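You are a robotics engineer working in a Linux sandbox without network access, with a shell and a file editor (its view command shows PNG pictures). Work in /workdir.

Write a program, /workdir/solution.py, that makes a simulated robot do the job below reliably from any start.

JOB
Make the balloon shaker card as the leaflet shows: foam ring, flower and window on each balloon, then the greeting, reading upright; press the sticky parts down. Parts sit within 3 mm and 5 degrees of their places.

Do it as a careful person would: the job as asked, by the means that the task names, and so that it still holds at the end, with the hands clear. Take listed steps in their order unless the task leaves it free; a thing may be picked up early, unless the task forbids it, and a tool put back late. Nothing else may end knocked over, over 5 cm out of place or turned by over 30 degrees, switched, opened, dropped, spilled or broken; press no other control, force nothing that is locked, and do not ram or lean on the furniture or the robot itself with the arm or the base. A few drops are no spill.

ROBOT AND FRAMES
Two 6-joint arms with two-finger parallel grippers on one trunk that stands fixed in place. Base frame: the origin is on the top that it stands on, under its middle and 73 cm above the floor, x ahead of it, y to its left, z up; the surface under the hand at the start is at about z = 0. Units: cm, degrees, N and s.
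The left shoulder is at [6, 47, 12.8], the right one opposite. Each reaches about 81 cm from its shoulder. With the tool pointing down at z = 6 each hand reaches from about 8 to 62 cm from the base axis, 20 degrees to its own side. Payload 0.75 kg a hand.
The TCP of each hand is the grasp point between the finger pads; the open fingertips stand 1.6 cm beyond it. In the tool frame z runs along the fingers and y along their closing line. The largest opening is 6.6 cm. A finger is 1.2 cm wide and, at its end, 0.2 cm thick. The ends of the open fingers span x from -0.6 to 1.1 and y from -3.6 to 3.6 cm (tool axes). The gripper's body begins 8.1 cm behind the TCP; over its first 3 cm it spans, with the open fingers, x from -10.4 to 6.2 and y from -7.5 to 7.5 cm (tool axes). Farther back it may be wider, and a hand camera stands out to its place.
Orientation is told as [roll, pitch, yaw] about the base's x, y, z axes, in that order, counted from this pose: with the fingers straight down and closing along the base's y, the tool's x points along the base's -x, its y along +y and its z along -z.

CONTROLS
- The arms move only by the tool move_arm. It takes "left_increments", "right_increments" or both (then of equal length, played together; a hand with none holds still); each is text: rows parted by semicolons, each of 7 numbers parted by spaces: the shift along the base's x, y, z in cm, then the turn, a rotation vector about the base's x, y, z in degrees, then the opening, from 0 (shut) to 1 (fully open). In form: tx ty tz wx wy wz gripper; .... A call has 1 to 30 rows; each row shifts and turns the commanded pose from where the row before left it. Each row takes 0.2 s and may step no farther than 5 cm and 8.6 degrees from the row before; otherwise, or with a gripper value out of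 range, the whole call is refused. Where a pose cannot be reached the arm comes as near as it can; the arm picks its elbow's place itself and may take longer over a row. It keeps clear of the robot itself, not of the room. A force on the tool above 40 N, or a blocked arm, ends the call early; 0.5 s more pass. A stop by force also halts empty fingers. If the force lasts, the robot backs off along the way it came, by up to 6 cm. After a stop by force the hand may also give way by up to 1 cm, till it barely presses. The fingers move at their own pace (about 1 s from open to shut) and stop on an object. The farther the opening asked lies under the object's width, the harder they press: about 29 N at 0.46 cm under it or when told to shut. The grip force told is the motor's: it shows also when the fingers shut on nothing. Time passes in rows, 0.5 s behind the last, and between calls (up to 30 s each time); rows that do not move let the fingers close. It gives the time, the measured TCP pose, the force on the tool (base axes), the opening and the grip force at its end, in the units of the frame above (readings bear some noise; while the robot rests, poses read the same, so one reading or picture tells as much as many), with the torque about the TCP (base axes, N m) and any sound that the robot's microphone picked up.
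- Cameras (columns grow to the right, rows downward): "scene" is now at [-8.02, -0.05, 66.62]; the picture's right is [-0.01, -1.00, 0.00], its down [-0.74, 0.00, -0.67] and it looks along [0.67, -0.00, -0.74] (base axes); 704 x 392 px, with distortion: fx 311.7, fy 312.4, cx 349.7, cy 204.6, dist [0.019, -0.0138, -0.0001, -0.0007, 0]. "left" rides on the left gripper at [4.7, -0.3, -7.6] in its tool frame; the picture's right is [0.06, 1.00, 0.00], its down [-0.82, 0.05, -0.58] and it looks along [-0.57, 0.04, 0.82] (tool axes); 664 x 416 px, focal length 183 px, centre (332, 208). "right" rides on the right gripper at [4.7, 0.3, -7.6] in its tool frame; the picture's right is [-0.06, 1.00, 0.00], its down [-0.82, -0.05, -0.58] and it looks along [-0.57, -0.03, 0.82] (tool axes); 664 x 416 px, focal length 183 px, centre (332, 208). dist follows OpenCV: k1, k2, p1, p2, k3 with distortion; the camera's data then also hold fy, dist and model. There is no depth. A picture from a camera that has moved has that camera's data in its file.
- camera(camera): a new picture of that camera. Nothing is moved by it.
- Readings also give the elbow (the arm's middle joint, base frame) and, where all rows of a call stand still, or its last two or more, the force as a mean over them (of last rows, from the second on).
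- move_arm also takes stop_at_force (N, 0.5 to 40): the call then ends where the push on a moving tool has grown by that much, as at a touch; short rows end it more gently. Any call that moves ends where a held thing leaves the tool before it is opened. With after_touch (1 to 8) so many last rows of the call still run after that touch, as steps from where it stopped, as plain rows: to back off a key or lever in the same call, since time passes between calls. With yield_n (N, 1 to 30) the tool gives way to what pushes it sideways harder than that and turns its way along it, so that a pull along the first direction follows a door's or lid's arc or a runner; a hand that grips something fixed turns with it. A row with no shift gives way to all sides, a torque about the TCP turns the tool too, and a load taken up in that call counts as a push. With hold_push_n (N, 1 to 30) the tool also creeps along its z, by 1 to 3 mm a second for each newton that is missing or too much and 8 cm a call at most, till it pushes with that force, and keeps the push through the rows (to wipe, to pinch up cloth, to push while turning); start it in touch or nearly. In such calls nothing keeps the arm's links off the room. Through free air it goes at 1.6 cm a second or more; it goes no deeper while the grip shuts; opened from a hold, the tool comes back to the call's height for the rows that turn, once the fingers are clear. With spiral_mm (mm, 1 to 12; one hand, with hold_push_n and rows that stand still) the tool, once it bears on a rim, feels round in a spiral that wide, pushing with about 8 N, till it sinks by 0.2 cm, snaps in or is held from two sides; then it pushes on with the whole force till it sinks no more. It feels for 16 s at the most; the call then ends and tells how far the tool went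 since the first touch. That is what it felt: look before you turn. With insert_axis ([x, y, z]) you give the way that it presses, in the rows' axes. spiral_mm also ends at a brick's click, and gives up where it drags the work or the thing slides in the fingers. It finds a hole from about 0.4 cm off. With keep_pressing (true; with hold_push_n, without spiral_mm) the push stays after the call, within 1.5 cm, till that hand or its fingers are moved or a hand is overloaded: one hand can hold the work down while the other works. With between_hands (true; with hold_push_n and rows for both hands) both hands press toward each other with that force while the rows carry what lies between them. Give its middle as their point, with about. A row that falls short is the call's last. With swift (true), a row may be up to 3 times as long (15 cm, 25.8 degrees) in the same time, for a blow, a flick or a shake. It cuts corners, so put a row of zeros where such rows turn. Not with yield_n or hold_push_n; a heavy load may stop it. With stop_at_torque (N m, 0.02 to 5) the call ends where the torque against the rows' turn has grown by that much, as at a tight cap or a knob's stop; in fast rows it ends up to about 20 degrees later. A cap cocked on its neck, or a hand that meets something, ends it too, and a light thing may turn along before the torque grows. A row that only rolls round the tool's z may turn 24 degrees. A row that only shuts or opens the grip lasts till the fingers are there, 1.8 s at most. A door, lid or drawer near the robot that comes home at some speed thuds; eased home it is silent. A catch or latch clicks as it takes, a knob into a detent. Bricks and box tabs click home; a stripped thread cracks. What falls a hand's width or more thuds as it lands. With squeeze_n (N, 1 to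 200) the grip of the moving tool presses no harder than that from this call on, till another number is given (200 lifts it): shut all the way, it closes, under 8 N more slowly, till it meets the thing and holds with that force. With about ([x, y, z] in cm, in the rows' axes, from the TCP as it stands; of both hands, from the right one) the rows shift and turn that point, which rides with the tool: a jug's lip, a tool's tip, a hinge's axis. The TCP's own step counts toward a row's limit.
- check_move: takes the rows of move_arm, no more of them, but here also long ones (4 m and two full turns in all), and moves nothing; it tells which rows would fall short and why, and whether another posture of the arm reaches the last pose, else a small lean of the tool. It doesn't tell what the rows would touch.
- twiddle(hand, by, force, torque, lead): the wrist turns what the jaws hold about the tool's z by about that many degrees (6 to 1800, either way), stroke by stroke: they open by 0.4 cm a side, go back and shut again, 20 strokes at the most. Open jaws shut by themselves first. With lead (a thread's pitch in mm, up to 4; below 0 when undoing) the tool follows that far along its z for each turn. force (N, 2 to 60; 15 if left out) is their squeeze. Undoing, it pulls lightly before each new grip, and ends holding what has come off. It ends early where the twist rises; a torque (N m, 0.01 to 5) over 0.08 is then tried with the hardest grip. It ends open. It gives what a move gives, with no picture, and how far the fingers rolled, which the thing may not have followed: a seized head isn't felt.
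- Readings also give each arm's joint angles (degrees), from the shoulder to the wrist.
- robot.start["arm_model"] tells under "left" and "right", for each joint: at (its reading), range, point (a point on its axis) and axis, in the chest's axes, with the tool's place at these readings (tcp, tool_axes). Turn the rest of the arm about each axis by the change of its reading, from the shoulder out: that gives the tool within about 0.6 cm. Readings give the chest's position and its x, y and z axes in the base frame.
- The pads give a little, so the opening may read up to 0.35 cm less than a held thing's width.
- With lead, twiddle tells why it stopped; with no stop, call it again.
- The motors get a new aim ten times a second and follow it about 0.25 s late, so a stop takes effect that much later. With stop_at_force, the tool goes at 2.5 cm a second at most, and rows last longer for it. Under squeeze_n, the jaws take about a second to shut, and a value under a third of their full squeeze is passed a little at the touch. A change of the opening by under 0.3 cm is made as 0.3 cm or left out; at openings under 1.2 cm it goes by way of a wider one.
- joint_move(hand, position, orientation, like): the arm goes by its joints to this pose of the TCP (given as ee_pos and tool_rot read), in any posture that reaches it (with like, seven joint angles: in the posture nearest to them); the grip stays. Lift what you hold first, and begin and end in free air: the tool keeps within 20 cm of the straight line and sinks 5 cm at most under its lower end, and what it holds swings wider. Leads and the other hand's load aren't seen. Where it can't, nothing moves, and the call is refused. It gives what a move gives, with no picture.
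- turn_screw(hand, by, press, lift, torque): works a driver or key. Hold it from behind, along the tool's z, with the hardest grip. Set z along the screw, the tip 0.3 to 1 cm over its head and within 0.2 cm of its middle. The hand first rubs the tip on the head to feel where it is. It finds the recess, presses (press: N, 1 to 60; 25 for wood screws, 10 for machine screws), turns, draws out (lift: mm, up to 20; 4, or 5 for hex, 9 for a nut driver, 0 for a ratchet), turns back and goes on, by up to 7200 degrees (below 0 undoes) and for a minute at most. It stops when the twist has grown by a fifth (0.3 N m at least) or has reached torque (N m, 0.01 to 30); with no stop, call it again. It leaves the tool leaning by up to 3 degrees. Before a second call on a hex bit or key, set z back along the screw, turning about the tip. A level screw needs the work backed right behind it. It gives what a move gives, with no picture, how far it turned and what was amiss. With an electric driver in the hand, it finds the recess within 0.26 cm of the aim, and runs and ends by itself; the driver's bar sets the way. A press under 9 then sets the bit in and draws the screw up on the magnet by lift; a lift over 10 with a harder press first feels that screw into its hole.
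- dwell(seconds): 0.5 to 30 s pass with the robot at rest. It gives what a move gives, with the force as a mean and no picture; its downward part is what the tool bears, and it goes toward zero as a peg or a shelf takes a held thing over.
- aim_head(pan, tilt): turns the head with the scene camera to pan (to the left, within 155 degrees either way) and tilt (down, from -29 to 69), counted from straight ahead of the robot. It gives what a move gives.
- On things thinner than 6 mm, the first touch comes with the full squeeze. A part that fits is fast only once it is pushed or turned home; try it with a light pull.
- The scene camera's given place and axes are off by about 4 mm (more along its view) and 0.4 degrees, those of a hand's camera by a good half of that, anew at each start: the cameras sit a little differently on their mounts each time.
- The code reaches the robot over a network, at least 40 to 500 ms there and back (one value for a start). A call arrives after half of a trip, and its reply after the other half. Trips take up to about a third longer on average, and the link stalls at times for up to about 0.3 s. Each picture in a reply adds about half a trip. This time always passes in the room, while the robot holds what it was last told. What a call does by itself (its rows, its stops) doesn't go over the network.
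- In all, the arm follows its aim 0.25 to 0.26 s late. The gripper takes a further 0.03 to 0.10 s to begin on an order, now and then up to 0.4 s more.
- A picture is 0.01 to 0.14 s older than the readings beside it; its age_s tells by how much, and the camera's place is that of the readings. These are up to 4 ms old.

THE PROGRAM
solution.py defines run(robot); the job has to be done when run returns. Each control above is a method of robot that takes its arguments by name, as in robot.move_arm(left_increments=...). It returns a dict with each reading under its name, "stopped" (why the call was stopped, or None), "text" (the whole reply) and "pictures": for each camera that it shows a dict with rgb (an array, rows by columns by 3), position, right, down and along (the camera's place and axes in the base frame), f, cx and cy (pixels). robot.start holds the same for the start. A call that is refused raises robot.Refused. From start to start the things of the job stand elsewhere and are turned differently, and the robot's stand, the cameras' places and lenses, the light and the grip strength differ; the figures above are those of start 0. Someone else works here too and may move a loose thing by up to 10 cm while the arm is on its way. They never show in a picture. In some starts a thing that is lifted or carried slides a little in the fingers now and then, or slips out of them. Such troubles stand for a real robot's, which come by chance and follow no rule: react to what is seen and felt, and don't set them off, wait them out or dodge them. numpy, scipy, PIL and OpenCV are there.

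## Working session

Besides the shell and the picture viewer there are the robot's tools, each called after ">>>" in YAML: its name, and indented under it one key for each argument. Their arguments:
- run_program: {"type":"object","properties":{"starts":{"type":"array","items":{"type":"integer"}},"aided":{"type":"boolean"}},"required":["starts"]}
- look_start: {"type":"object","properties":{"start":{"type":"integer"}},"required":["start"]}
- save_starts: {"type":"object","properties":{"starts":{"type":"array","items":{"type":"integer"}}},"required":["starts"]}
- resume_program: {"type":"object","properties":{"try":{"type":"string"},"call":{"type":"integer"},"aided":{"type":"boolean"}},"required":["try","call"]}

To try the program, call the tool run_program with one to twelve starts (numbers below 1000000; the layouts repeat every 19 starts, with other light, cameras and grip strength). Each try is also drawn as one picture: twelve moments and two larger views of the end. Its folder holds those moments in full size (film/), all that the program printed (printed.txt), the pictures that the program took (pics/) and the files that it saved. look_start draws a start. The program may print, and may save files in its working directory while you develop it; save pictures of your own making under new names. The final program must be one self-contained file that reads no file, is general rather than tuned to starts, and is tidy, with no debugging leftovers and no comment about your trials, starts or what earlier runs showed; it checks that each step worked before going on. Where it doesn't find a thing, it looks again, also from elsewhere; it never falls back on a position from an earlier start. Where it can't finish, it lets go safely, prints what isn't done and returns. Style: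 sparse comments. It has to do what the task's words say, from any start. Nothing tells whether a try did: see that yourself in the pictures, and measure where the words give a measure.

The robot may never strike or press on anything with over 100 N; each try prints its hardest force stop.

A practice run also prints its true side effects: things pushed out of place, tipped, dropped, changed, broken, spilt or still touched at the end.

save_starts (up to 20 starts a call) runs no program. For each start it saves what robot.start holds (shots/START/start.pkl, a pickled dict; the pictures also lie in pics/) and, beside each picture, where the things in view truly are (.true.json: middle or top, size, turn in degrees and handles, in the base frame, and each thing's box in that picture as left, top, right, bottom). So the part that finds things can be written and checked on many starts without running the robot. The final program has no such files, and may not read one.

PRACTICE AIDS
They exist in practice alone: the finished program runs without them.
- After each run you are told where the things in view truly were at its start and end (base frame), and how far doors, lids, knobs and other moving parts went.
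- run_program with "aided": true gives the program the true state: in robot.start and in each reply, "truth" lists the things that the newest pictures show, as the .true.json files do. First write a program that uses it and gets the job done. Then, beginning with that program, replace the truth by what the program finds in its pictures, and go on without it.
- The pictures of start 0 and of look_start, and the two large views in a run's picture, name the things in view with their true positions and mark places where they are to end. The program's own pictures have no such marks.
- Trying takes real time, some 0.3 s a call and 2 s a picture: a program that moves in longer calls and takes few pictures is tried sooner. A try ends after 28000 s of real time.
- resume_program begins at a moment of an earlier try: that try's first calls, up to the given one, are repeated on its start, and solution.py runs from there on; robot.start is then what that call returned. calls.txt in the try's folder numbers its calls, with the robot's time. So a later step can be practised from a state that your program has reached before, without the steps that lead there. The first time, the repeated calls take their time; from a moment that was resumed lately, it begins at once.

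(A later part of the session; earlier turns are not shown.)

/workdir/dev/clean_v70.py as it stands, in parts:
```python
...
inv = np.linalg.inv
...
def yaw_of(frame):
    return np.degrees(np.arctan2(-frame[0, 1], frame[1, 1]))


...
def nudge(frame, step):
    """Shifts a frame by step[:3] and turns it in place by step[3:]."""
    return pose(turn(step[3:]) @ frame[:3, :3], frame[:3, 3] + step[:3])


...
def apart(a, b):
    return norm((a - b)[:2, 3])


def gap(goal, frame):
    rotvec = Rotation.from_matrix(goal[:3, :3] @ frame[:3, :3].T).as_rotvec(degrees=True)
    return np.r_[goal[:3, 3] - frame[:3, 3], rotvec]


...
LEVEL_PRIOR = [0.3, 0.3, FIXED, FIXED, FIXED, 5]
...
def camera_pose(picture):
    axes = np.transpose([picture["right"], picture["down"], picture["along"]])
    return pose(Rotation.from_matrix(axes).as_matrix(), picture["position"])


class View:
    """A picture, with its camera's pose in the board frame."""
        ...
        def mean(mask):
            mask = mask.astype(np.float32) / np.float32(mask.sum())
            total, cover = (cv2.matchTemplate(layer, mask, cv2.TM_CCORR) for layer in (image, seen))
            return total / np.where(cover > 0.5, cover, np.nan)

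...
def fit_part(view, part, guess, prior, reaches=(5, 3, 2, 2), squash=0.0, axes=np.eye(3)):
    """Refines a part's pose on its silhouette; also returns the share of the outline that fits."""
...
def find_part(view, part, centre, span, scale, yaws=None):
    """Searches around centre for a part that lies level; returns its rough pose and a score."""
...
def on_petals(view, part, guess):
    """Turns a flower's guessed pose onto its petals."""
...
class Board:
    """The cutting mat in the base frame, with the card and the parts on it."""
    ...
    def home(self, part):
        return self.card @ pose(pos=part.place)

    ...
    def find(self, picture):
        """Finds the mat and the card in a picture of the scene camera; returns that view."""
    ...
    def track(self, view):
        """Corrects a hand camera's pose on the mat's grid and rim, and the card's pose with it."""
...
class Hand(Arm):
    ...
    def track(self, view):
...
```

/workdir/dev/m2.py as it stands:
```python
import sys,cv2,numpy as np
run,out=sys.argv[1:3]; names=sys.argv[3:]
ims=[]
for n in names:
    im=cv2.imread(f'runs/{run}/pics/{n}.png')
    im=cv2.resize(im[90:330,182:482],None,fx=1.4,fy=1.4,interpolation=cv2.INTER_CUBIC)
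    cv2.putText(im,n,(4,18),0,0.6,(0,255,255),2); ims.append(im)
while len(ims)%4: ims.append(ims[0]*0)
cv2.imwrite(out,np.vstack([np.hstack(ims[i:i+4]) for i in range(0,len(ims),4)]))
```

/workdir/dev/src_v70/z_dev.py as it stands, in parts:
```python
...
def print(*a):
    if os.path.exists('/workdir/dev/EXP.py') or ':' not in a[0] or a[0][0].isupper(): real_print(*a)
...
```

```bash
cd /workdir/dev; cat > rp.py <<'E'
# offline replay of a clean try: where does a part lie on the card in each hand picture?
import sys,json,glob,os
exec(open(os.environ.get('SRC','/workdir/dev/clean_v70.py')).read())
np.set_printoptions(precision=2,suppress=True,linewidth=200)
def load(f):
    d=json.load(open(f)); d['rgb']=cv2.imread(f[:-4]+'png')[...,::-1]; return d
run,name=sys.argv[1:3]; a,b=map(int,sys.argv[3:5])
B=Board(); P={p.name:p for p in B.parts}; part=P[name]; err={}
for f in sorted(glob.glob(f'../runs/{run}/pics/*.json')):
    n,side=os.path.basename(f)[:-5].split('_'); n=int(n)
    if n==0 or n>b: continue
    pic=load(f)
    if side=='scene':
        if B.card is None: B.find(pic)
        continue
    read=inv(B.frame)@camera_pose(pic)
    v=View(pic,nudge(read,err.get(side,np.zeros(6))))
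    dark=cv2.dilate(cv2.morphologyEx((v.rgb.mean(-1)<45).astype(np.uint8),cv2.MORPH_OPEN,np.ones((3,3),np.uint8)),np.ones((7,7),np.uint8))
    v.free=(1-dark).astype(np.uint8)
    try: B.track(v)
    except Trouble as t: print(n,side,t); continue
    err[side]=gap(v.camera,read)
    if n<a or apart(v.camera,B.home(part))>13: continue
    g,s=find_part(v,part,B.home(part)[:3,3],(.8,.8),10.)
    fit,share=fit_part(v,part,on_petals(v,part,g),LEVEL_PRIOR)
    print(n,side,'cam z %.1f'%v.camera[2,3],'off',(fit-B.home(part))[:2,3],'share %.2f'%share,'card',B.card[:2,3])
E
python3 rp.py 070_start1105 "medium ring" 78 420
```

```text
82 right cam z 14.8 off [0.35 0.46] share 0.19 card [-2.85  0.02]
85 right cam z 11.8 off [0.68 0.72] share 0.19 card [-2.85  0.03]
89 right cam z 11.4 off [0.25 0.22] share 0.40 card [-2.85  0.04]
92 right cam z 13.3 off [ 0.08 -0.1 ] share 0.48 card [-2.85  0.03]
97 right cam z 12.7 off [ 0.08 -0.09] share 0.42 card [-2.85  0.02]
121 right cam z 13.0 off [0.23 0.19] share 0.18 card [-2.85 -0.03]
125 right cam z 9.2 off [ 0.09 -0.09] share 0.53 card [-2.85 -0.03]
128 right cam z 9.0 off [ 0.1  -0.09] share 0.54 card [-2.84 -0.03]
132 right cam z 11.0 off [ 0.09 -0.07] share 0.56 card [-2.85 -0.03]
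136 right cam z 12.5 off [ 0.07 -0.06] share 0.55 card [-2.84 -0.04]
150 right cam z 15.0 off [ 0.06 -0.06] share 0.57 card [-2.83 -0.04]
154 right cam z 15.1 off [ 0.08 -0.05] share 0.58 card [-2.84 -0.02]
157 right cam z 14.8 off [ 0.07 -0.1 ] share 0.64 card [-2.84 -0.01]
173 left cam z 13.7 off [ 0.07 -0.06] share 0.69 card [-2.84 -0.02]
176 left cam z 11.4 off [ 0.06 -0.05] share 0.67 card [-2.85 -0.03]
179 left cam z 11.0 off [ 0.07 -0.05] share 0.71 card [-2.85 -0.03]
182 left cam z 12.8 off [ 0.05 -0.05] share 0.75 card [-2.85 -0.02]
200 right cam z 15.0 off [ 0.05 -0.08] share 0.52 card [-2.85 -0.03]
206 right cam z 11.9 off [ 0.08 -0.03] share 0.46 card [-2.85 -0.02]
209 right cam z 11.6 off [ 0.06 -0.05] share 0.46 card [-2.85 -0.  ]
212 right cam z 13.4 off [ 0.07 -0.05] share 0.47 card [-2.85 -0.02]
229 left cam z 10.0 off [ 0.09 -0.05] share 0.57 card [-2.84 -0.04]
232 left cam z 8.3 off [ 0.08 -0.06] share 0.61 card [-2.84 -0.05]
237 left cam z 7.8 off [0.77 0.55] share 0.08 card [-2.85 -0.06]
240 left cam z 9.7 off [ 0.07 -0.04] share 0.82 card [-2.84 -0.07]
247 right cam z 15.0 off [ 0.06 -0.06] share 0.56 card [-2.83 -0.05]
249 right cam z 15.1 off [ 0.06 -0.06] share 0.56 card [-2.83 -0.04]
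253 right cam z 14.9 off [ 0.08 -0.05] share 0.56 card [-2.84 -0.03]
255 right cam z 14.9 off [ 0.08 -0.05] share 0.58 card [-2.84 -0.02]
258 right cam z 15.1 off [ 0.07 -0.1 ] share 0.73 card [-2.84 -0.01]
260 right cam z 15.1 off [ 0.07 -0.1 ] share 0.74 card [-2.83 -0.01]
273 right cam z 14.9 off [ 0.08 -0.09] share 0.76 card [-2.83 -0.01]
278 right cam z 12.0 off [ 0.06 -0.08] share 0.89 card [-2.83  0.  ]
281 right cam z 11.6 off [ 0.05 -0.08] share 0.62 card [-2.83  0.01]
285 right cam z 13.4 off [ 0.08 -0.11] share 0.64 card [-2.83  0.  ]
289 right cam z 13.0 off [ 0.06 -0.07] share 0.70 card [-2.84  0.01]
312 left cam z 12.2 off [ 0.07 -0.05] share 0.59 card [-2.85 -0.  ]
318 left cam z 9.9 off [0.12 0.27] share 0.13 card [-2.85 -0.02]
322 left cam z 9.3 off [-0.13  0.57] share 0.12 card [-2.85 -0.04]
324 left cam z 9.6 off [-0.13 -0.2 ] share 0.10 card [-2.85 -0.06]
327 left cam z 11.2 off [0.75 0.79] share 0.13 card [-2.85 -0.06]
335 right cam z 12.8 off [0.87 0.53] share 0.17 card [-2.85 -0.04]
356 right cam z 15.2 off [ 0.07 -0.31] share 0.05 card [-2.83 -0.03]
359 right cam z 12.1 off [ 0.08 -0.3 ] share 0.09 card [-2.84 -0.03]
362 right cam z 11.6 off [ 0.08 -0.3 ] share 0.12 card [-2.83 -0.03]
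365 right cam z 13.5 off [ 0.09 -0.3 ] share 0.11 card [-2.83 -0.04]
369 right cam z 13.0 off [ 0.1  -0.31] share 0.17 card [-2.84 -0.03]
380 right cam z 15.1 off [ 0.07 -0.31] share 0.06 card [-2.82 -0.03]
383 right cam z 15.0 off [0.88 0.5 ] share 0.22 card [-2.83 -0.02]
387 right cam z 15.1 off [0.83 0.71] share 0.12 card [-2.83 -0.  ]
398 right cam z 14.8 off [0.73 0.84] share 0.17 card [-2.83 -0.01]
401 right cam z 11.9 off [0.78 0.93] share 0.12 card [-2.82 -0.01]
404 right cam z 11.5 off [0.77 0.88] share 0.07 card [-2.82  0.  ]
408 right cam z 13.5 off [0.76 0.88] share 0.16 card [-2.82 -0.  ]
412 right cam z 12.7 off [0.66 0.74] share 0.15 card [-2.83 -0.01]
```

```bash
cd /workdir; ls runs/070_start1105/pics | grep png | awk -F_ '$1>=289 && $1<=370' | tr '\n' ' '; echo; python3 dev/m2.py 070_start1105 /tmp/m.png 312_left 318_left 322_left 324_left 327_left 335_right 356_right 365_right; sed -n 255,335p runs/070_start1105/calls.txt | tr '\n' ';'; cd dev; python3 rp.py 070_start1105 "teal window" 320 420
```

```text
289_right.png 302_left.png 304_left.png 310_left.png 312_left.png 318_left.png 322_left.png 324_left.png 327_left.png 335_right.png 346_right.png 348_right.png 354_right.png 356_right.png 359_right.png 362_right.png 365_right.png 369_right.png 
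255 572.9 s joint_move;256 577.0 s move_arm;257 580.1 s move_arm;258 581.7 s move_arm;259 581.9 s camera;260 585.2 s move_arm;261 585.3 s camera;262 588.1 s move_arm;263 590.8 s move_arm;264 592.7 s move_arm;265 596.4 s move_arm;266 596.5 s camera;267 601.4 s move_arm;268 601.6 s camera;269 604.6 s move_arm;270 607.3 s move_arm;271 609.9 s move_arm;272 612.4 s move_arm;273 614.8 s move_arm;274 615.0 s camera;275 617.7 s move_arm;276 620.1 s move_arm;277 620.3 s camera;278 623.0 s move_arm;279 623.1 s camera;280 624.6 s move_arm;281 627.7 s move_arm;282 627.8 s camera;283 631.1 s move_arm;284 634.4 s move_arm;285 636.2 s joint_move;286 640.5 s move_arm;287 643.7 s move_arm;288 646.6 s move_arm;289 647.8 s move_arm;290 648.0 s camera;291 651.0 s move_arm;292 653.5 s move_arm;293 656.2 s move_arm;294 668.8 s dwell;295 670.3 s move_arm;296 673.4 s move_arm;297 676.5 s move_arm;298 680.2 s move_arm;299 681.5 s move_arm;300 681.6 s camera;301 684.9 s move_arm;302 685.1 s camera;303 688.1 s move_arm;304 690.6 s move_arm;305 693.1 s move_arm;306 696.9 s move_arm;307 697.0 s camera;308 700.5 s move_arm;309 700.7 s camera;310 703.9 s move_arm;311 706.6 s move_arm;312 706.8 s camera;313 709.5 s move_arm;314 712.2 s move_arm;315 712.4 s camera;316 713.8 s move_arm;317 716.9 s move_arm;318 717.1 s camera;319 720.6 s move_arm;320 723.0 s move_arm;321 724.3 s move_arm;322 724.5 s camera;323 727.5 s move_arm;324 730.0 s move_arm;325 732.6 s move_arm;326 745.3 s dwell;327 746.8 s move_arm;328 749.9 s move_arm;329 752.9 s move_arm;330 756.2 s move_arm;331 757.7 s move_arm;332 757.8 s camera;333 760.9 s move_arm;334 762.1 s move_arm;335 762.2 s camera;322 left cam z 9.3 off [-0.02  0.09] share 0.58 card [-2.85 -0.04]
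324 left cam z 9.6 off [ 0.42 -0.43] share 0.27 card [-2.85 -0.06]
327 left cam z 11.2 off [0.07 0.  ] share 0.65 card [-2.85 -0.06]
335 right cam z 12.8 off [ 0.06 -0.07] share 0.94 card [-2.85 -0.04]
356 right cam z 15.2 off [ 0.07 -0.02] share 0.74 card [-2.83 -0.03]
359 right cam z 12.1 off [ 0.08 -0.03] share 0.94 card [-2.84 -0.03]
362 right cam z 11.6 off [ 0.09 -0.03] share 0.98 card [-2.83 -0.03]
365 right cam z 13.5 off [ 0.07 -0.02] share 0.95 card [-2.83 -0.04]
369 right cam z 13.0 off [ 0.09 -0.03] share 0.88 card [-2.84 -0.03]
380 right cam z 15.1 off [ 0.06 -0.03] share 0.94 card [-2.82 -0.03]
383 right cam z 15.0 off [ 0.08 -0.09] share 0.94 card [-2.83 -0.02]
387 right cam z 15.1 off [ 0.06 -0.1 ] share 0.83 card [-2.83 -0.  ]
398 right cam z 14.8 off [ 0.05 -0.1 ] share 0.76 card [-2.83 -0.01]
401 right cam z 11.9 off [ 0.06 -0.08] share 0.84 card [-2.82 -0.01]
404 right cam z 11.5 off [ 0.07 -0.09] share 0.78 card [-2.82  0.  ]
408 right cam z 13.5 off [ 0.06 -0.09] share 0.78 card [-2.82 -0.  ]
412 right cam z 12.7 off [ 0.17 -0.09] share 0.68 card [-2.83 -0.01]
```

View /tmp/m.png

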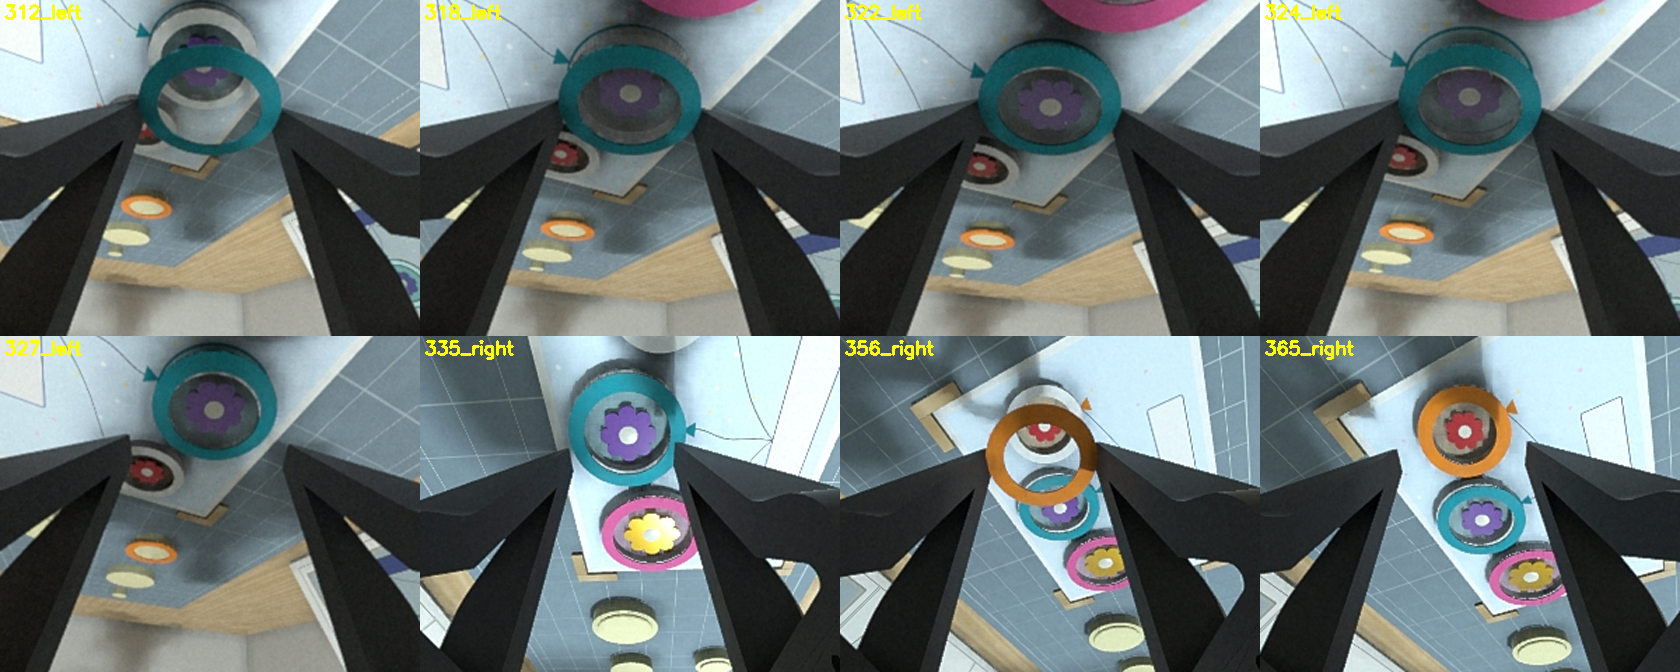

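```bash
cd /workdir; python3 - <<'E'
import cv2,numpy as np,json
ims=[]
for n in ['318_left','322_left','324_left','327_left']:
    im=cv2.imread(f'runs/070_start1105/pics/{n}.png')[85:215,262:402]
    im=np.clip(255*(im/255.)**0.6,0,255).astype(np.uint8)
    im=cv2.resize(im,None,fx=4,fy=4,interpolation=cv2.INTER_CUBIC); cv2.putText(im,n,(4,22),0,0.8,(0,255,255),2); ims.append(im)
    print(n,json.load(open(f'runs/070_start1105/pics/{n}.json')))
cv2.imwrite('/tmp/m.png',np.vstack([np.hstack(ims[:2]),np.hstack(ims[2:])]))
E
```

```text
318_left {'position': [28.85, -4.37, 10.33], 'right': [0.8759, 0.4763, -0.0775], 'down': [0.3176, -0.4482, 0.8357], 'along': [0.3633, -0.7565, -0.5438], 'f': 183.2, 'cx': 332.0, 'cy': 208.0, 'age_s': 0.056}
322_left {'position': [28.83, -4.29, 9.69], 'right': [0.8785, 0.4716, -0.0758], 'down': [0.3155, -0.4535, 0.8335], 'along': [0.3588, -0.7562, -0.5472], 'f': 183.2, 'cx': 332.0, 'cy': 208.0, 'age_s': 0.055}
324_left {'position': [28.88, -4.39, 10.02], 'right': [0.8761, 0.476, -0.0765], 'down': [0.3159, -0.4469, 0.837], 'along': [0.3641, -0.7574, -0.5419], 'f': 183.2, 'cx': 332.0, 'cy': 208.0, 'age_s': 0.023}
327_left {'position': [28.77, -4.41, 11.63], 'right': [0.8753, 0.4767, -0.082], 'down': [0.3231, -0.4502, 0.8325], 'along': [0.3599, -0.7551, -0.548], 'f': 183.2, 'cx': 332.0, 'cy': 208.0, 'age_s': 0.052}
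```

View /tmp/m.png

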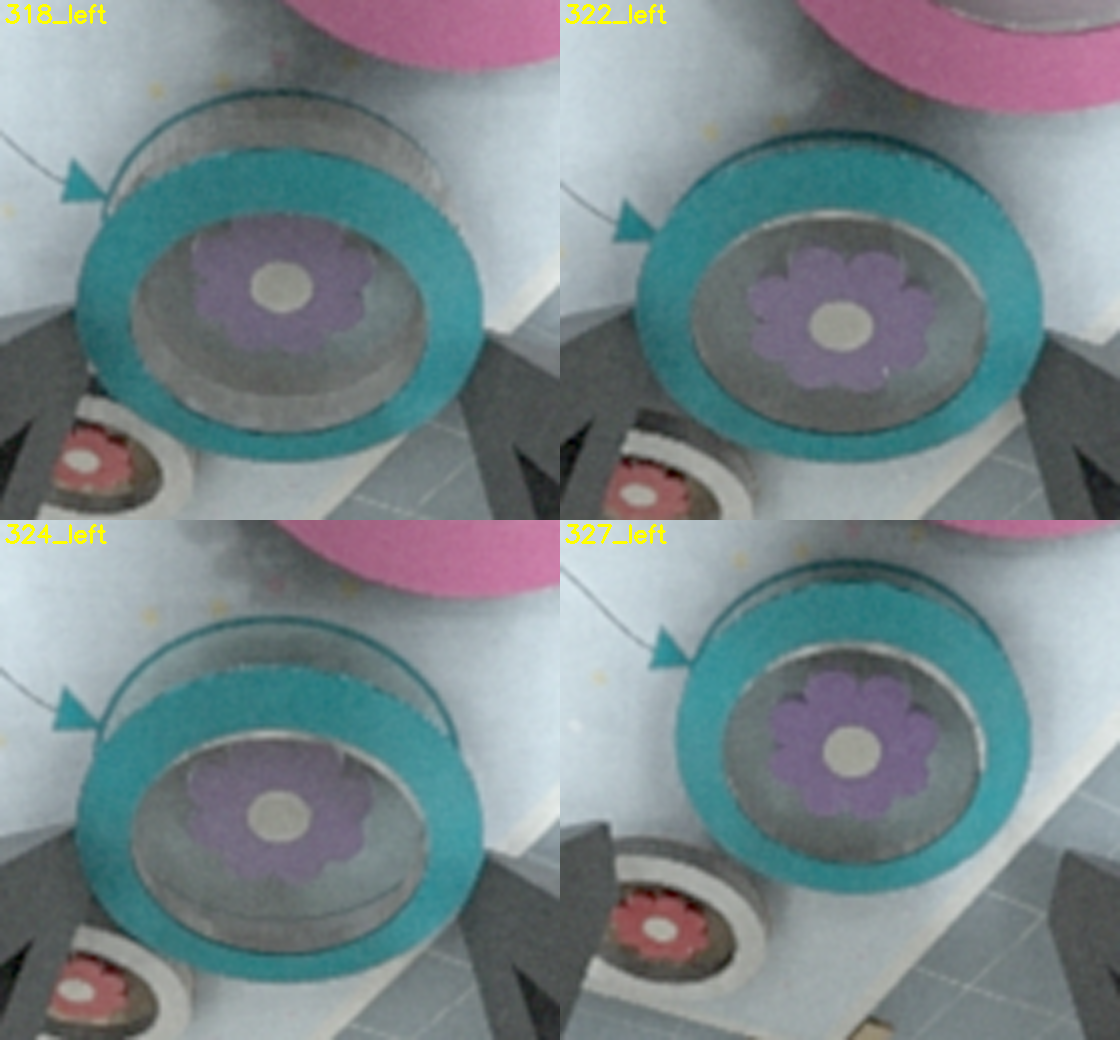

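```bash
cd /workdir/dev; ls ../runs/*/log.pkl | awk -F/ '{print substr($3,1,3)}' | sort | uniq -c | tr '\n' ';'; cat > dn.py <<'E'
import pickle,numpy as np,sys,glob,collections
np.set_printoptions(precision=2,suppress=True,linewidth=200)
R=collections.defaultdict(list)
for pat in sys.argv[1:]:
  for f in sorted(glob.glob(f'../runs/{pat}*/say.txt')):
    cur=None;seq=[]
    for l in open(f):
        if l.startswith('== mount'): cur=' '.join(l.split()[2:-1])
        if l.startswith('down'): seq.append(np.array(l[l.index('[')+1:l.index(']')].split(),float))
        if l.startswith('PLACED'):
            R[cur.split()[-1]].append((f.split('/')[2],cur,seq,float(l.split()[-2]))); seq=[]
        if l.startswith('TROUBLE'): seq=[]
for k,v in R.items():
    z=np.array([s[0][2] for _,_,s,_ in v]); d=np.array([np.hypot(*s[0][:2]) for _,_,s,_ in v]); e=np.array([x[3] for x in v])
    print(k,len(v),'z pct',np.percentile(z,[1,10,50,90,97,100]),'touch',(z>0.28).sum(),'again',sum(len(s)>1 for _,_,s,_ in v),'both',((z>.28)&(d>=.13)).sum(),'d',np.percentile(d,[50,90,99,100]),'end',np.percentile(e,[50,90,99,100]))
    for r,c,s,e in v:
        if any(m[2]>.28 for m in s): print('    ',r,c,[m[:3] for m in s],e)
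E
python3 dn.py 05 06 04
```

```text
     10 033;      1 034;      1 035;      1 036;      1 037;      1 038;      1 039;      1 040;      1 041;      1 042;      1 043;      1 044;      1 045;      1 046;      1 047;      1 048;      1 049;      1 050;      1 051;      1 052;      1 053;      1 054;      1 055;      1 056;      1 060;      1 061;      1 062;      1 063;      1 064;      1 065;      1 066;     10 067;      1 068;      1 069;Traceback (most recent call last):
  File "/workdir/dev/dn.py", line 11, in <module>
    R[cur.split()[-1]].append((f.split('/')[2],cur,seq,float(l.split()[-2]))); seq=[]
      ^^^^^^^^^
AttributeError: 'NoneType' object has no attribute 'split'
```

```bash
cd /workdir/dev; python3 rp.py 070_start1112 "small ring" 110 460 | awk '$0!~/share 0.0/' | cut -c1-80
```

```text
128 left cam z 12.0 off [-0.52  0.65] share 0.10 card [-2.84 -0.01]
134 left cam z 9.7 off [ 0.29 -0.34] share 0.48 card [-2.84 -0.04]
137 left cam z 9.7 off [ 0.11 -0.3 ] share 0.47 card [-2.83 -0.06]
141 left cam z 11.9 off [-0.1   0.11] share 0.76 card [-2.83 -0.06]
150 right cam z 12.2 off [-0.11  0.07] share 0.50 card [-2.83 -0.05]
161 right cam z 14.6 off [-0.22  0.1 ] share 0.61 card [-2.81 -0.04]
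165 right cam z 14.6 off [-0.21  0.11] share 0.57 card [-2.82 -0.01]
215 right cam z 14.3 off [-0.21  0.1 ] share 0.61 card [-2.85 -0.03]
220 right cam z 11.3 off [-0.21  0.1 ] share 0.76 card [-2.85 -0.01]
222 right cam z 11.2 off [-0.22  0.09] share 0.80 card [-2.86 -0.  ]
225 right cam z 13.1 off [-0.21  0.06] share 0.71 card [-2.86  0.01]
244 left cam z 12.0 off [-0.2  0.1] share 0.67 card [-2.84 -0.03]
248 left cam z 9.8 off [-0.18  0.13] share 0.72 card [-2.84 -0.05]
250 left cam z 9.8 off [-0.17  0.14] share 0.69 card [-2.83 -0.06]
253 left cam z 11.8 off [-0.19  0.14] share 0.80 card [-2.83 -0.07]
261 right cam z 14.5 off [-0.22  0.1 ] share 0.64 card [-2.81 -0.05]
263 right cam z 14.5 off [-0.22  0.1 ] share 0.64 card [-2.8  -0.05]
266 right cam z 14.6 off [-0.23  0.11] share 0.67 card [-2.82 -0.01]
268 right cam z 14.6 off [-0.23  0.09] share 0.69 card [-2.82  0.  ]
335 left cam z 13.8 off [-0.03 -0.27] share 0.30 card [-2.81  0.02]
338 left cam z 11.4 off [-0.05 -0.41] share 0.40 card [-2.8  0. ]
344 left cam z 11.0 off [ 0.71 -0.26] share 0.16 card [-2.8  0. ]
347 left cam z 13.0 off [-0.18  0.16] share 0.47 card [-2.8   0.01]
355 right cam z 12.2 off [-0.22  0.09] share 0.57 card [-2.79  0.02]
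377 right cam z 14.7 off [-0.2   0.18] share 0.40 card [-2.79  0.02]
380 right cam z 11.4 off [-0.33  0.36] share 0.20 card [-2.83  0.03]
386 right cam z 13.2 off [-0.29  0.82] share 0.14 card [-2.83  0.03]
390 right cam z 12.3 off [0.75 0.07] share 0.17 card [-2.84  0.03]
402 right cam z 14.5 off [-0.24  0.82] share 0.14 card [-2.82 -0.01]
405 right cam z 14.4 off [ 0.31 -0.83] share 0.10 card [-2.81  0.  ]
426 right cam z 14.2 off [-0.34  0.52] share 0.13 card [-2.82  0.01]
431 right cam z 11.3 off [-0.58 -0.03] share 0.21 card [-2.81  0.  ]
433 right cam z 11.0 off [-0.66  0.19] share 0.17 card [-2.8   0.01]
436 right cam z 13.1 off [-0.59 -0.03] share 0.14 card [-2.8  0. ]
440 right cam z 12.3 off [-0.2   0.56] share 0.24 card [-2.8  0. ]
453 right cam z 14.6 off [0.77 0.55] share 0.19 card [-2.81 -0.01]
456 right cam z 14.5 off [-0.18  0.85] share 0.14 card [-2.81 -0.01]
458 right cam z 14.5 off [-0.25  0.82] share 0.14 card [-2.8  -0.01]
```

```bash
cd /workdir/dev; sed -i "s/if l.startswith('PLACED'):/if l.startswith('PLACED'):\n            cur=' '.join(l.split()[1:-2])/" dn.py; python3 dn.py 03 04 05 06 | cut -c1-220
```

```text
ring 95 z pct [-0.17 -0.11  0.01  0.15  0.27  0.39] touch 3 again 3 both 2 d [0.05 0.09 0.15 0.15] end [0.07 0.12 0.17 0.18]
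     031_start216 small ring [array([ 0.04, -0.14,  0.3 ]), array([-0.02,  0.03,  0.03])] 0.12
     031_start221 small ring [array([-0.07, -0.13,  0.26]), array([ 0.07, -0.06,  0.37])] 0.09
     066_start1008 medium ring [array([0.05, 0.14, 0.39]), array([0.05, 0.14, 0.38]), array([0.05, 0.14, 0.37]), array([0.05, 0.14, 0.37])] 0.04
     067_start408 medium ring [array([-0.04, -0.04,  0.37])] 0.07
flower 90 z pct [-0.18 -0.09  0.04  0.21  0.25  0.36] touch 1 again 3 both 0 d [0.05 0.11 0.14 0.16] end [0.07 0.13 0.2  0.2 ]
     031_start218 red flower [array([-0.05,  0.06,  0.36])] 0.07
window 84 z pct [-0.21 -0.14 -0.03  0.13  0.26  0.37] touch 3 again 2 both 2 d [0.05 0.1  0.15 0.22] end [0.06 0.1  0.16 0.17]
     031_start222 pink window [array([0.04, 0.13, 0.37]), array([0.04, 0.14, 0.37]), array([0.04, 0.15, 0.38]), array([0.04, 0.15, 0.37])] 0.15
     031_start222 teal window [array([ 0.01, -0.01,  0.29])] 0.07
     067_start403 teal window [array([ 0.02, -0.22,  0.36]), array([-0.  ,  0.01, -0.15])] 0.01
greeting 32 z pct [-0.23 -0.16 -0.06  0.06  0.1   0.14] touch 0 again 1 both 0 d [0.05 0.1  0.14 0.15] end [0.04 0.09 0.15 0.17]
```

```bash
cd /workdir/dev; cat > rpa.py <<'E'
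# offline replay of clean tries: every mounted part in every hand picture
import sys,json,glob,os,pickle
exec(open('/workdir/dev/clean_v70.py').read())
cv2.setNumThreads(1)
def load(f):
    d=json.load(open(f)); d['rgb']=cv2.imread(f[:-4]+'png')[...,::-1]; return d
for run in sys.argv[1:]:
    B=Board(); err={}; out=[]
    calls=[l.split() for l in open(f'../runs/{run}/calls.txt')]
    cams=[int(c[0]) for c in calls if c[3]=='camera']; dw=[int(c[0]) for c in calls if c[3]=='dwell']
    files=[f for f in sorted(glob.glob(f'../runs/{run}/pics/*.json')) if not os.path.basename(f).startswith('000')]
    assert len(files)==len(cams),(len(files),len(cams))
    for f,call in zip(files,cams):
        n,side=os.path.basename(f)[:-5].split('_'); pic=load(f)
        if side=='scene':
            if B.card is None: B.find(pic)
            continue
        read=inv(B.frame)@camera_pose(pic)
        v=View(pic,nudge(read,err.get(side,np.zeros(6))))
        dark=cv2.dilate(cv2.morphologyEx((v.rgb.mean(-1)<45).astype(np.uint8),cv2.MORPH_OPEN,np.ones((3,3),np.uint8)),np.ones((7,7),np.uint8))
        v.free=(1-dark).astype(np.uint8)
        try: B.track(v)
        except Trouble as t: continue
        err[side]=gap(v.camera,read); res={}
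        for part in B.parts:
            if part.kind=='flower' or apart(v.camera,B.home(part))>12: continue
            try:
                g,s=find_part(v,part,B.home(part)[:3,3],(.6,.6),10.,[yaw_of(B.card)])
                fit,share=fit_part(v,part,g,LEVEL_PRIOR)
                res[part.name]=(*(fit-B.home(part))[:2,3],share)
            except Trouble: pass
        out.append((call,n,side,v.camera,B.card,res))
    pickle.dump((out,dw),open(f'/tmp/rp_{run}.pkl','wb'))
E
export OMP_NUM_THREADS=1 OPENBLAS_NUM_THREADS=1; (python3 rpa.py $(ls ../runs | grep '^070') > /tmp/a.log 2>&1 &) ; time python3 rpa.py $(ls ../runs | grep '^058'); sleep 15; cat /tmp/a.log; ls /tmp/rp_*
```

```text
/tmp/rp_058_start1001.pkl
/tmp/rp_058_start1002.pkl
/tmp/rp_058_start1003.pkl
/tmp/rp_058_start1004.pkl
/tmp/rp_058_start1005.pkl
/tmp/rp_058_start1006.pkl
/tmp/rp_058_start1007.pkl
/tmp/rp_058_start1008.pkl
/tmp/rp_058_start1009.pkl
/tmp/rp_058_start1010.pkl
/tmp/rp_058_start1011.pkl
/tmp/rp_058_start1012.pkl
/tmp/rp_070_start1101.pkl
/tmp/rp_070_start1102.pkl
/tmp/rp_070_start1103.pkl
/tmp/rp_070_start1104.pkl
/tmp/rp_070_start1105.pkl
/tmp/rp_070_start1106.pkl
/tmp/rp_070_start1107.pkl
/tmp/rp_070_start1108.pkl
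/tmp/rp_070_start1109.pkl
/tmp/rp_070_start1110.pkl
/tmp/rp_070_start1111.pkl
/tmp/rp_070_start1112.pkl
real	3m0.790s
user	2m55.517s
sys	0m2.712s
```

```bash
cd /workdir/dev; cat > rps.py <<'E'
import pickle,glob,numpy as np,sys
np.set_printoptions(precision=2,suppress=True,linewidth=200)
names=['large ring','medium ring','small ring','pink window','teal window','orange window','greeting']
S={n:[] for n in names}
for f in sorted(glob.glob('/tmp/rp_%s*.pkl'%(sys.argv[1] if sys.argv[1:] else ''))):
    out,dw=pickle.load(open(f,'rb'))
    if len(dw)!=8: print('skip',f,len(dw)); continue
    line=''
    for n,d in zip(names,dw):
        pre=[(c,s,r[n]) for c,_,s,_,_,r in out if c<d and n in r][-1]
        post=[(c,s,r[n]) for c,_,s,_,_,r in out if c>d and n in r and r[n][2]>(.45 if 'ring' in n else .7) and s==pre[1]][:4]
        if not post: post=[(c,s,r[n]) for c,_,s,_,_,r in out if c>d and n in r and r[n][2]>.45][:4]
        if not post: continue
        p=np.median([x[2][:2] for x in post],0); S[n].append((*pre[2][:2],*(p-pre[2][:2]),pre[1]=='left'))
        line+=f' | {pre[1][0]} {np.array(pre[2][:2])}{p-pre[2][:2]}'
    print(f[-8:-4],line.replace(' 0.',' .').replace('-0.','-.').replace('[0.','[.'))
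for n in names:
    a=np.array(S[n]); print(n,'land',a[:,:2].mean(0),a[:,:2].std(0),'shift',a[:,2:4].mean(0),a[:,2:4].std(0),'max',np.hypot(*a[:,2:4].T).max().round(2))
E
python3 rps.py
```

```text
1001  | l [-.03  .04][-.    .01] | r [ .03 -.06][.01 .02] | r [-.    .01][-.01 -.  ] | l [-.02 -.09][-.02  .07] | r [-.08  .08][.02 .05] | r [-.04 -.  ][-.03 -.01] | l [-.06 -.6 ][.05 .61]
1002  | l [ .   -.04][-.02  .04] | r [-.02  .01][-.01  .01] | r [-.01  .1 ][-.01 -.02] | l [ .02 -.05][-.    .07] | r [ .06 -.12][.05 .03] | r [-.06  .02][-.03 -.01] | l [ .07 -.4 ][-.03  .29]
1003  | l [-.01  .02][-.07  .03] | r [ .06 -.04][-.01  .01] | r [-.02 -.  ][.   .02] | l [-.03  .08][-.02  .08] | r [-.01  .04][ .05 -.01] | r [.04 .05][ .01 -.  ] | r [-.06 -.05][.   .01]
1004  | l [ .05 -.1 ][-.    .03] | r [-.01 -.05][-.01 -.01] | r [ .02 -.05][-.02 -.02] | l [.01 .03][-.    .06] | r [-.    .02][.05 .04] | r [-.01  .06][-.03  .  ] | l [-.04 -.09][ .02 -.01]
1005  | r [-.06  .02][-.   -.06] | r [-.04 -.02][-.    .02] | r [ .01 -.03][-.01 -.01] | r [-.08 -.1 ][-.01  .04] | r [-.02  .01][.04 .06] | r [.03 .09][-.   -.02] | r [.03 .01][-.02 -.01]
1006  | r [-.01 -.05][-.01 -.04] | r [-.   -.04][ . -.] | r [-.01 -.01][-.04 -.02] | r [-.01 -.  ][-.01  .03] | r [-.03 -.01][.05 .05] | r [-.05 -.06][-.01 -.01] | r [ .08 -.01][-.04  .  ]
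1007  | l [.02 .05][-.01  .04] | l [-.01  .07][.03 .01] | r [-.01  .  ][-.02 -.  ] | l [-.01 -.02][-.    .08] | r [.04 .02][.06 .03] | r [.05 .06][-.02 -.02] | l [.02 .07][-.   -.01]
skip /tmp/rp_058_start1008.pkl 1
1009  | l [-.02 -.05][-.    .01] | r [-.02 -.1 ][-.01  .02] | r [-.03  .01][-.02 -.  ] | l [-.05 -.05][.01 .08] | r [-.    .02][.07 .01] | r [-.07 -.01][-.03 -.01] | l [-.02 -.13][ .01 -.03]
1010  | r [-.02  .05][ .   -.01] | r [.04 .01][-. -.] | r [.01 .01][-.01 -.02] | r [ .02 -.02][.01 .02] | r [-.02  .03][.04 .04] | r [ .04 -.05][-.02 -.01] | r [ .06 -.09][-.04  .01]
1011  | l [.05 .02][-.01  .04] | r [ .01 -.06][-.02 -.  ] | r [ .   -.01][-.01 -.  ] | l [-.03  .02][-.    .06] | r [.01 .04][.05 .05] | r [ .03 -.01][-.01 -.02] | r [-.05 -.07][-.01 -.  ]
1012  | l [ .07 -.05][.01 .04] | r [.09 .07][-.    .01] | r [ .06 -.07][-.02  .01] | l [-.08  .04][-.01  .09] | r [ .08 -.05][.03 .03] | r [ .02 -.  ][-.03 -.02] | r [-.03 -.08][-.01  .01]
1101  | r [ .08 -.01][-.01 -.02] | r [.01 .01][-.    .02] | r [ .04 -.03][-.01 -.01] | r [.05 .01][-.02  .05] | r [-.04  .01][.02 .06] | r [.07 .07][-.   -.01] | r [.06 .03][-.06 -.02]
1102  | l [-.03 -.02][-.01  .02] | r [-.02 -.06][-.04  .01] | r [ .03 -.09][-.04  .02] | l [ .03 -.02][-.    .08] | r [-.03  .01][.07 .  ] | r [ .   -.05][ .   -.02] | l [-.4  -.03][ .44 -.01]
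1103  | l [-.   -.07][.01 .  ] | r [ .13 -.03][-.01  .02] | r [.02 .07][-.04 -.03] | l [-.01 -.02][.   .09] | r [ .   -.11][ .   -.02] | r [.05 .04][-. -.] | l [-.6   .04][.62 .02]
1104  | l [.03 .03][.   .02] | r [ .09 -.04][-.    .02] | r [-.02 -.  ][-.01 -.01] | l [.02 .02][-.01  .07] | r [ .05 -.03][.06 .05] | r [-.04  .  ][-.01 -.01] | r [ .07 -.05][-.05 -.05]
1105  | r [ .   -.09][-.01 -.01] | r [ .08 -.09][-.01  .02] | r [-.03 -.01][-.03 -.01] | r [-.01 -.01][-.01  .04] | r [ .06 -.07][.01 .04] | r [.01 .03][ .   -.01] | r [ .1  -.09][-.03  .01]
1106  | l [-.04 -.02][-.    .03] | r [.06 .04][-.01  .03] | r [ .03 -.05][ .   -.01] | l [-.04 -.01][-.    .07] | r [ .04 -.01][.07 .03] | r [ .03 -.02][-.03 -.02] | r [ .04 -.08][-.03  .02]
1107  | l [ .04 -.07][-.    .02] | r [ .01 -.06][-.06  .01] | r [-.   -.03][-.02 -.  ] | l [ .03 -.02][-.01  .09] | r [-.04  .06][.04 .03] | r [.   .01][-.02 -.01] | r [-.01 -.08][.   .04]
1108  | l [ .08 -.03][-.    .02] | r [-.   -.09][-.02  .05] | r [-.05 -.01][-.02  .  ] | l [-.07  .06][.01 .08] | r [-.02 -.02][.06 .02] | r [-.02 -.02][ .02 -.01] | r [ .12 -.17][-.07  .06]
1109  | l [-.03 -.04][-.01  .03] | r [.02 .  ][-.  .] | r [.04 .03][-.01 -.01] | l [-.04  .03][.   .07] | r [-.05  .07][.04 .03] | r [ .03 -.02][ .   -.01] | l [-.4   .01][ .45 -.02]
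1110  | l [ .01 -.01][.   .03] | r [.02 .01][-.    .03] | r [-.01 -.02][-.01 -.03] | l [-.05 -.02][-.    .08] | r [ .01 -.02][.04 .03] | r [.03 .06][-.   -.01] | r [-.01 -.04][-.    .02]
1111  | l [ .01 -.11][-.01  .04] | r [.09 .07][.   .02] | r [ .06 -.12][-.03  .01] | l [ .04 -.  ][-.    .08] | r [-.14 -.08][-.02 -.07] | r [-.07  .01][ .01 -.01] | l [-.6 -.6][.6  .61]
1112  | l [-.02  .07][-.    .05] | r [ .12 -.01][-.01  .02] | r [-.11  .07][-.1   .03] | l [-.03  .01][-.02  .07] | r [-.04 -.06][ .01 -.04] | r [ .01 -.06][.01 .  ] | r [ .11 -.03][-.02  .  ]
large ring land [ 0.01 -0.02] [0.04 0.05] shift [-0.01  0.01] [0.02 0.03] max 0.08
medium ring land [ 0.03 -0.02] [0.05 0.05] shift [-0.01  0.01] [0.02 0.01] max 0.06
small ring land [ 0.   -0.01] [0.04 0.05] shift [-0.02 -0.01] [0.02 0.02] max 0.1
pink window land [-0.02 -0.01] [0.04 0.04] shift [-0.    0.07] [0.01 0.02] max 0.09
teal window land [-0.01 -0.01] [0.05 0.05] shift [0.04 0.02] [0.02 0.03] max 0.08
orange window land [0.   0.01] [0.04 0.04] shift [-0.01 -0.01] [0.01 0.01] max 0.03
greeting land [-0.07 -0.11] [0.21 0.18] shift [0.08 0.07] [0.21 0.18] max 0.85
```

```bash
cd /workdir/dev; cat > dn2.py <<'E'
import glob,numpy as np,sys
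for pat in sys.argv[1:]:
  for f in sorted(glob.glob(f'../runs/{pat}*/say.txt')):
    L=open(f).read().split('\n')
    for i,l in enumerate(L):
        if l.startswith('down') and not L[i-2].startswith('down') and float(l[l.index('[')+1:l.index(']')].split()[2])>.24:
            print(f.split('/')[2],[x for x in L[i:i+14] if x.startswith(('PLACED','TROU'))][:1])
            for x in L[i-6:i+1]: print('     ',x[:70])
E
python3 dn2.py 03 067
```

```text
031_start213 ['PLACED red flower 0.09 0.20']
        settle [ 0.05 -0.04  0.   -0.   -0.09 -0.11] 0.48
        settle [ 0.05 -0.04 -0.   -0.01  0.03 -0.15] 0.04
        settle [ 0.02 -0.06  0.    0.1  -0.11  0.92] 0.37
        settle [ 0.05 -0.11  0.   -0.03 -0.25  0.94] -0.03
        settle [-0.03  0.06  0.    0.36 -0.28  0.22] 0.29
        settle [-0.02  0.    0.    0.36 -0.38  0.25] -0.25
      down [-0.03 -0.02  0.25  0.26 -0.46 -0.99]
031_start216 ['PLACED small ring 0.12 0.00']
        settle [ 0.13  0.17 -0.    0.16  0.01 -0.02] 0.07
        settle [ 0.09 -0.19  0.   -0.73  0.07  0.03] -0.08
        settle [-0.02  0.05 -0.   -0.21  0.4   0.11] 0.08
        settle [-0.04  0.06  0.   -0.18  0.35 -0.01] 0.42
        settle [-0.11  0.12  0.   -0.18  0.37 -0.1 ] -0.06
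        settle [ 0.05 -0.13  0.   -0.69  0.05 -0.08] -0.34
      down [ 0.04 -0.14  0.3  -0.77  0.05 -0.06]
031_start217 ['PLACED red flower 0.10 -0.46']
        settle [-0.13 -0.05  0.    0.25  0.08  0.57] 0.53
        settle [ 0.06 -0.01  0.    0.36 -0.4   0.14] 0.58
        settle [ 0.11 -0.07 -0.    0.24 -0.54  0.1 ] 0.04
        settle [ 0.04  0.09 -0.    0.7  -0.34  0.18] 0.15
        settle [-0.02 -0.    0.    0.26 -0.33  0.22] 0.33
        settle [ 0.01 -0.03  0.    0.14 -0.59 -0.2 ] -0.25
      down [ 0.03 -0.    0.26  0.17 -0.5   0.69]
031_start218 ['PLACED red flower 0.07 0.96']
        settle [-0.18  0.26  0.    0.41  0.6   0.11] 0.25
        settle [ 0.05 -0.1  -0.   -0.41  0.06 -0.13] 0.18
        settle [ 0.03 -0.16  0.   -0.56 -0.2  -0.67] 0.50
        settle [ 0.07  0.02  0.   -0.12 -0.33 -0.24] 0.56
        settle [ 0.01 -0.16  0.   -0.65 -0.19 -0.15] -0.31
        settle [-0.04 -0.02  0.   -0.19  0.01  0.13] -0.37
      down [-0.05  0.06  0.36 -0.24  0.04  1.52]
031_start221 ['PLACED small ring 0.09 0.00']
        settle [-0.13  0.07  0.    0.42  0.25 -0.01] -0.10
        settle [-0.12  0.12  0.    0.45  0.11  0.28] 0.22
        settle [ 0.04 -0.09  0.    0.08 -0.22 -0.24] -0.12
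        settle [ 0.02  0.1  -0.    0.57 -0.14  0.19] 0.13
        settle [ 0.03 -0.15 -0.   -0.05 -0.16 -0.25] 0.08
        settle [-0.05 -0.06  0.    0.27  0.06  0.16] -0.27
      down [-0.07 -0.13  0.26  0.19  0.07  0.13]
031_start221 ['PLACED small ring 0.09 0.00']
      down [-0.07 -0.13  0.26  0.19  0.07  0.13]
        settle [-0.07 -0.13  0.    0.19  0.07  0.13] -0.26
        settle [-0.19  0.12  0.    0.64  0.35  0.16] 0.28
        settle [-0.04 -0.1   0.   -0.05 -0.16  0.14] 0.42
        settle [-0.03 -0.09  0.   -0.09 -0.18  0.14] 0.46
        settle [ 0.05 -0.06  0.   -0.3  -0.56  0.12] -0.40
      down [ 0.07 -0.06  0.37 -0.24 -0.58  0.05]
031_start222 ['PLACED pink window 0.15 0.00']
      closed 5.72
        settle [-0.04 -0.01  0.   -0.07  0.    0.32] 0.66
        settle [ 0.02 -0.03 -0.   -0.16 -0.13  0.37] 0.10
        settle [-0.04  0.01  0.    0.04 -0.23  0.47] 0.45
        settle [-0.11 -0.02  0.    0.14 -0.14  0.5 ] -0.14
        settle [ 0.05  0.12  0.    0.34 -0.44  0.16] -0.37
      down [ 0.04  0.13  0.37  0.58 -0.6   0.35]
031_start222 ['PLACED teal window 0.07 0.00']
        settle [-0.09 -0.02 -0.    0.38  0.32  0.12] 0.09
      closed 4.94
        settle [-0.01  0.06  0.   -0.09  0.02  0.21] 0.34
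        settle [ 0.    0.03 -0.    0.04  0.12  0.21] 0.07
        settle [-0.04  0.03  0.    0.07  0.13  0.28] 0.38
        settle [-0.03  0.05  0.    0.09  0.08  0.28] -0.33
      down [ 0.01 -0.01  0.29 -0.01 -0.08  0.26]
033_start304 ['PLACED purple flower 0.09 -0.22']
        settle [ 0.02 -0.06 -0.   -0.04  0.27  0.08] 0.06
      closed 2.42
        settle [-0.05  0.06  0.   -0.02  0.25 -0.05] 0.49
        settle [-0.    0.08 -0.   -0.1   0.13 -0.06] 0.13
        settle [ 0.01  0.05  0.   -0.05 -0.03 -0.67] 0.48
        settle [-0.04  0.03  0.    0.04 -0.02 -0.67] -0.22
      down [-0.02  0.11  0.25  0.06  0.03 -0.34]
067_start403 ['PLACED teal window 0.01 0.00']
      closed 4.94
        settle [ 0.22 -0.06  0.   -0.19 -0.25 -0.06] -0.45
        settle [-0.04  0.17 -0.    0.34  0.29 -0.09] 0.03
        settle [ 0.02 -0.05 -0.   -0.12  0.1   0.  ] 0.05
        settle [ 0.02 -0.06  0.   -0.32  0.06 -0.03] 0.41
        settle [ 0.   -0.18  0.   -0.69  0.15 -0.17] -0.37
      down [ 0.02 -0.22  0.36 -0.6   0.12 -0.04]
067_start407 ['PLACED red flower 0.07 0.55']
        settle [ 0.01 -0.1   0.    0.06 -0.2  -0.6 ] 0.47
        settle [-0.    0.12  0.    0.48  0.09 -0.06] 0.60
        settle [ 0.02 -0.15  0.   -0.14  0.26  0.03] 0.40
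        settle [-0.01 -0.03  0.    0.13  0.36  0.01] 0.52
        settle [-0.03  0.02  0.    0.34  0.45  0.01] 0.27
        settle [ 0.07 -0.05  0.    0.08  0.16  0.  ] -0.25
      down [ 0.04 -0.06  0.26  0.17  0.09  0.89]
067_start408 ['PLACED medium ring 0.07 0.00']
      peel 15 0.00
        settle [ 0.02  0.04  0.   -0.05 -0.24 -0.02] 0.84
        settle [ 0.08  0.14 -0.    0.07 -0.27  0.01] 0.07
        settle [-0.03 -0.02 -0.   -0.36  0.01 -0.  ] 0.15
        settle [-0.02 -0.02  0.   -0.25 -0.09 -0.06] 0.47
        settle [-0.03 -0.03  0.    0.02 -0.24 -0.04] -0.37
      down [-0.04 -0.04  0.37 -0.03 -0.18 -0.04]
067_start410 ['PLACED large ring 0.06 0.00']
        settle [ 0.02 -0.05 -0.    0.34  0.1   0.03] 0.09
      closed 5.32
        settle [-0.01  0.1   0.   -0.22 -0.12 -0.2 ] 0.58
        settle [ 0.02 -0.01  0.   -0.37 -0.08 -0.29] -0.08
        settle [ 0.02  0.04  0.   -0.18 -0.   -0.22] 0.27
        settle [ 0.05  0.02  0.   -0.29 -0.22 -0.12] -0.27
      down [ 0.05  0.01  0.26 -0.36 -0.23 -0.21]
```

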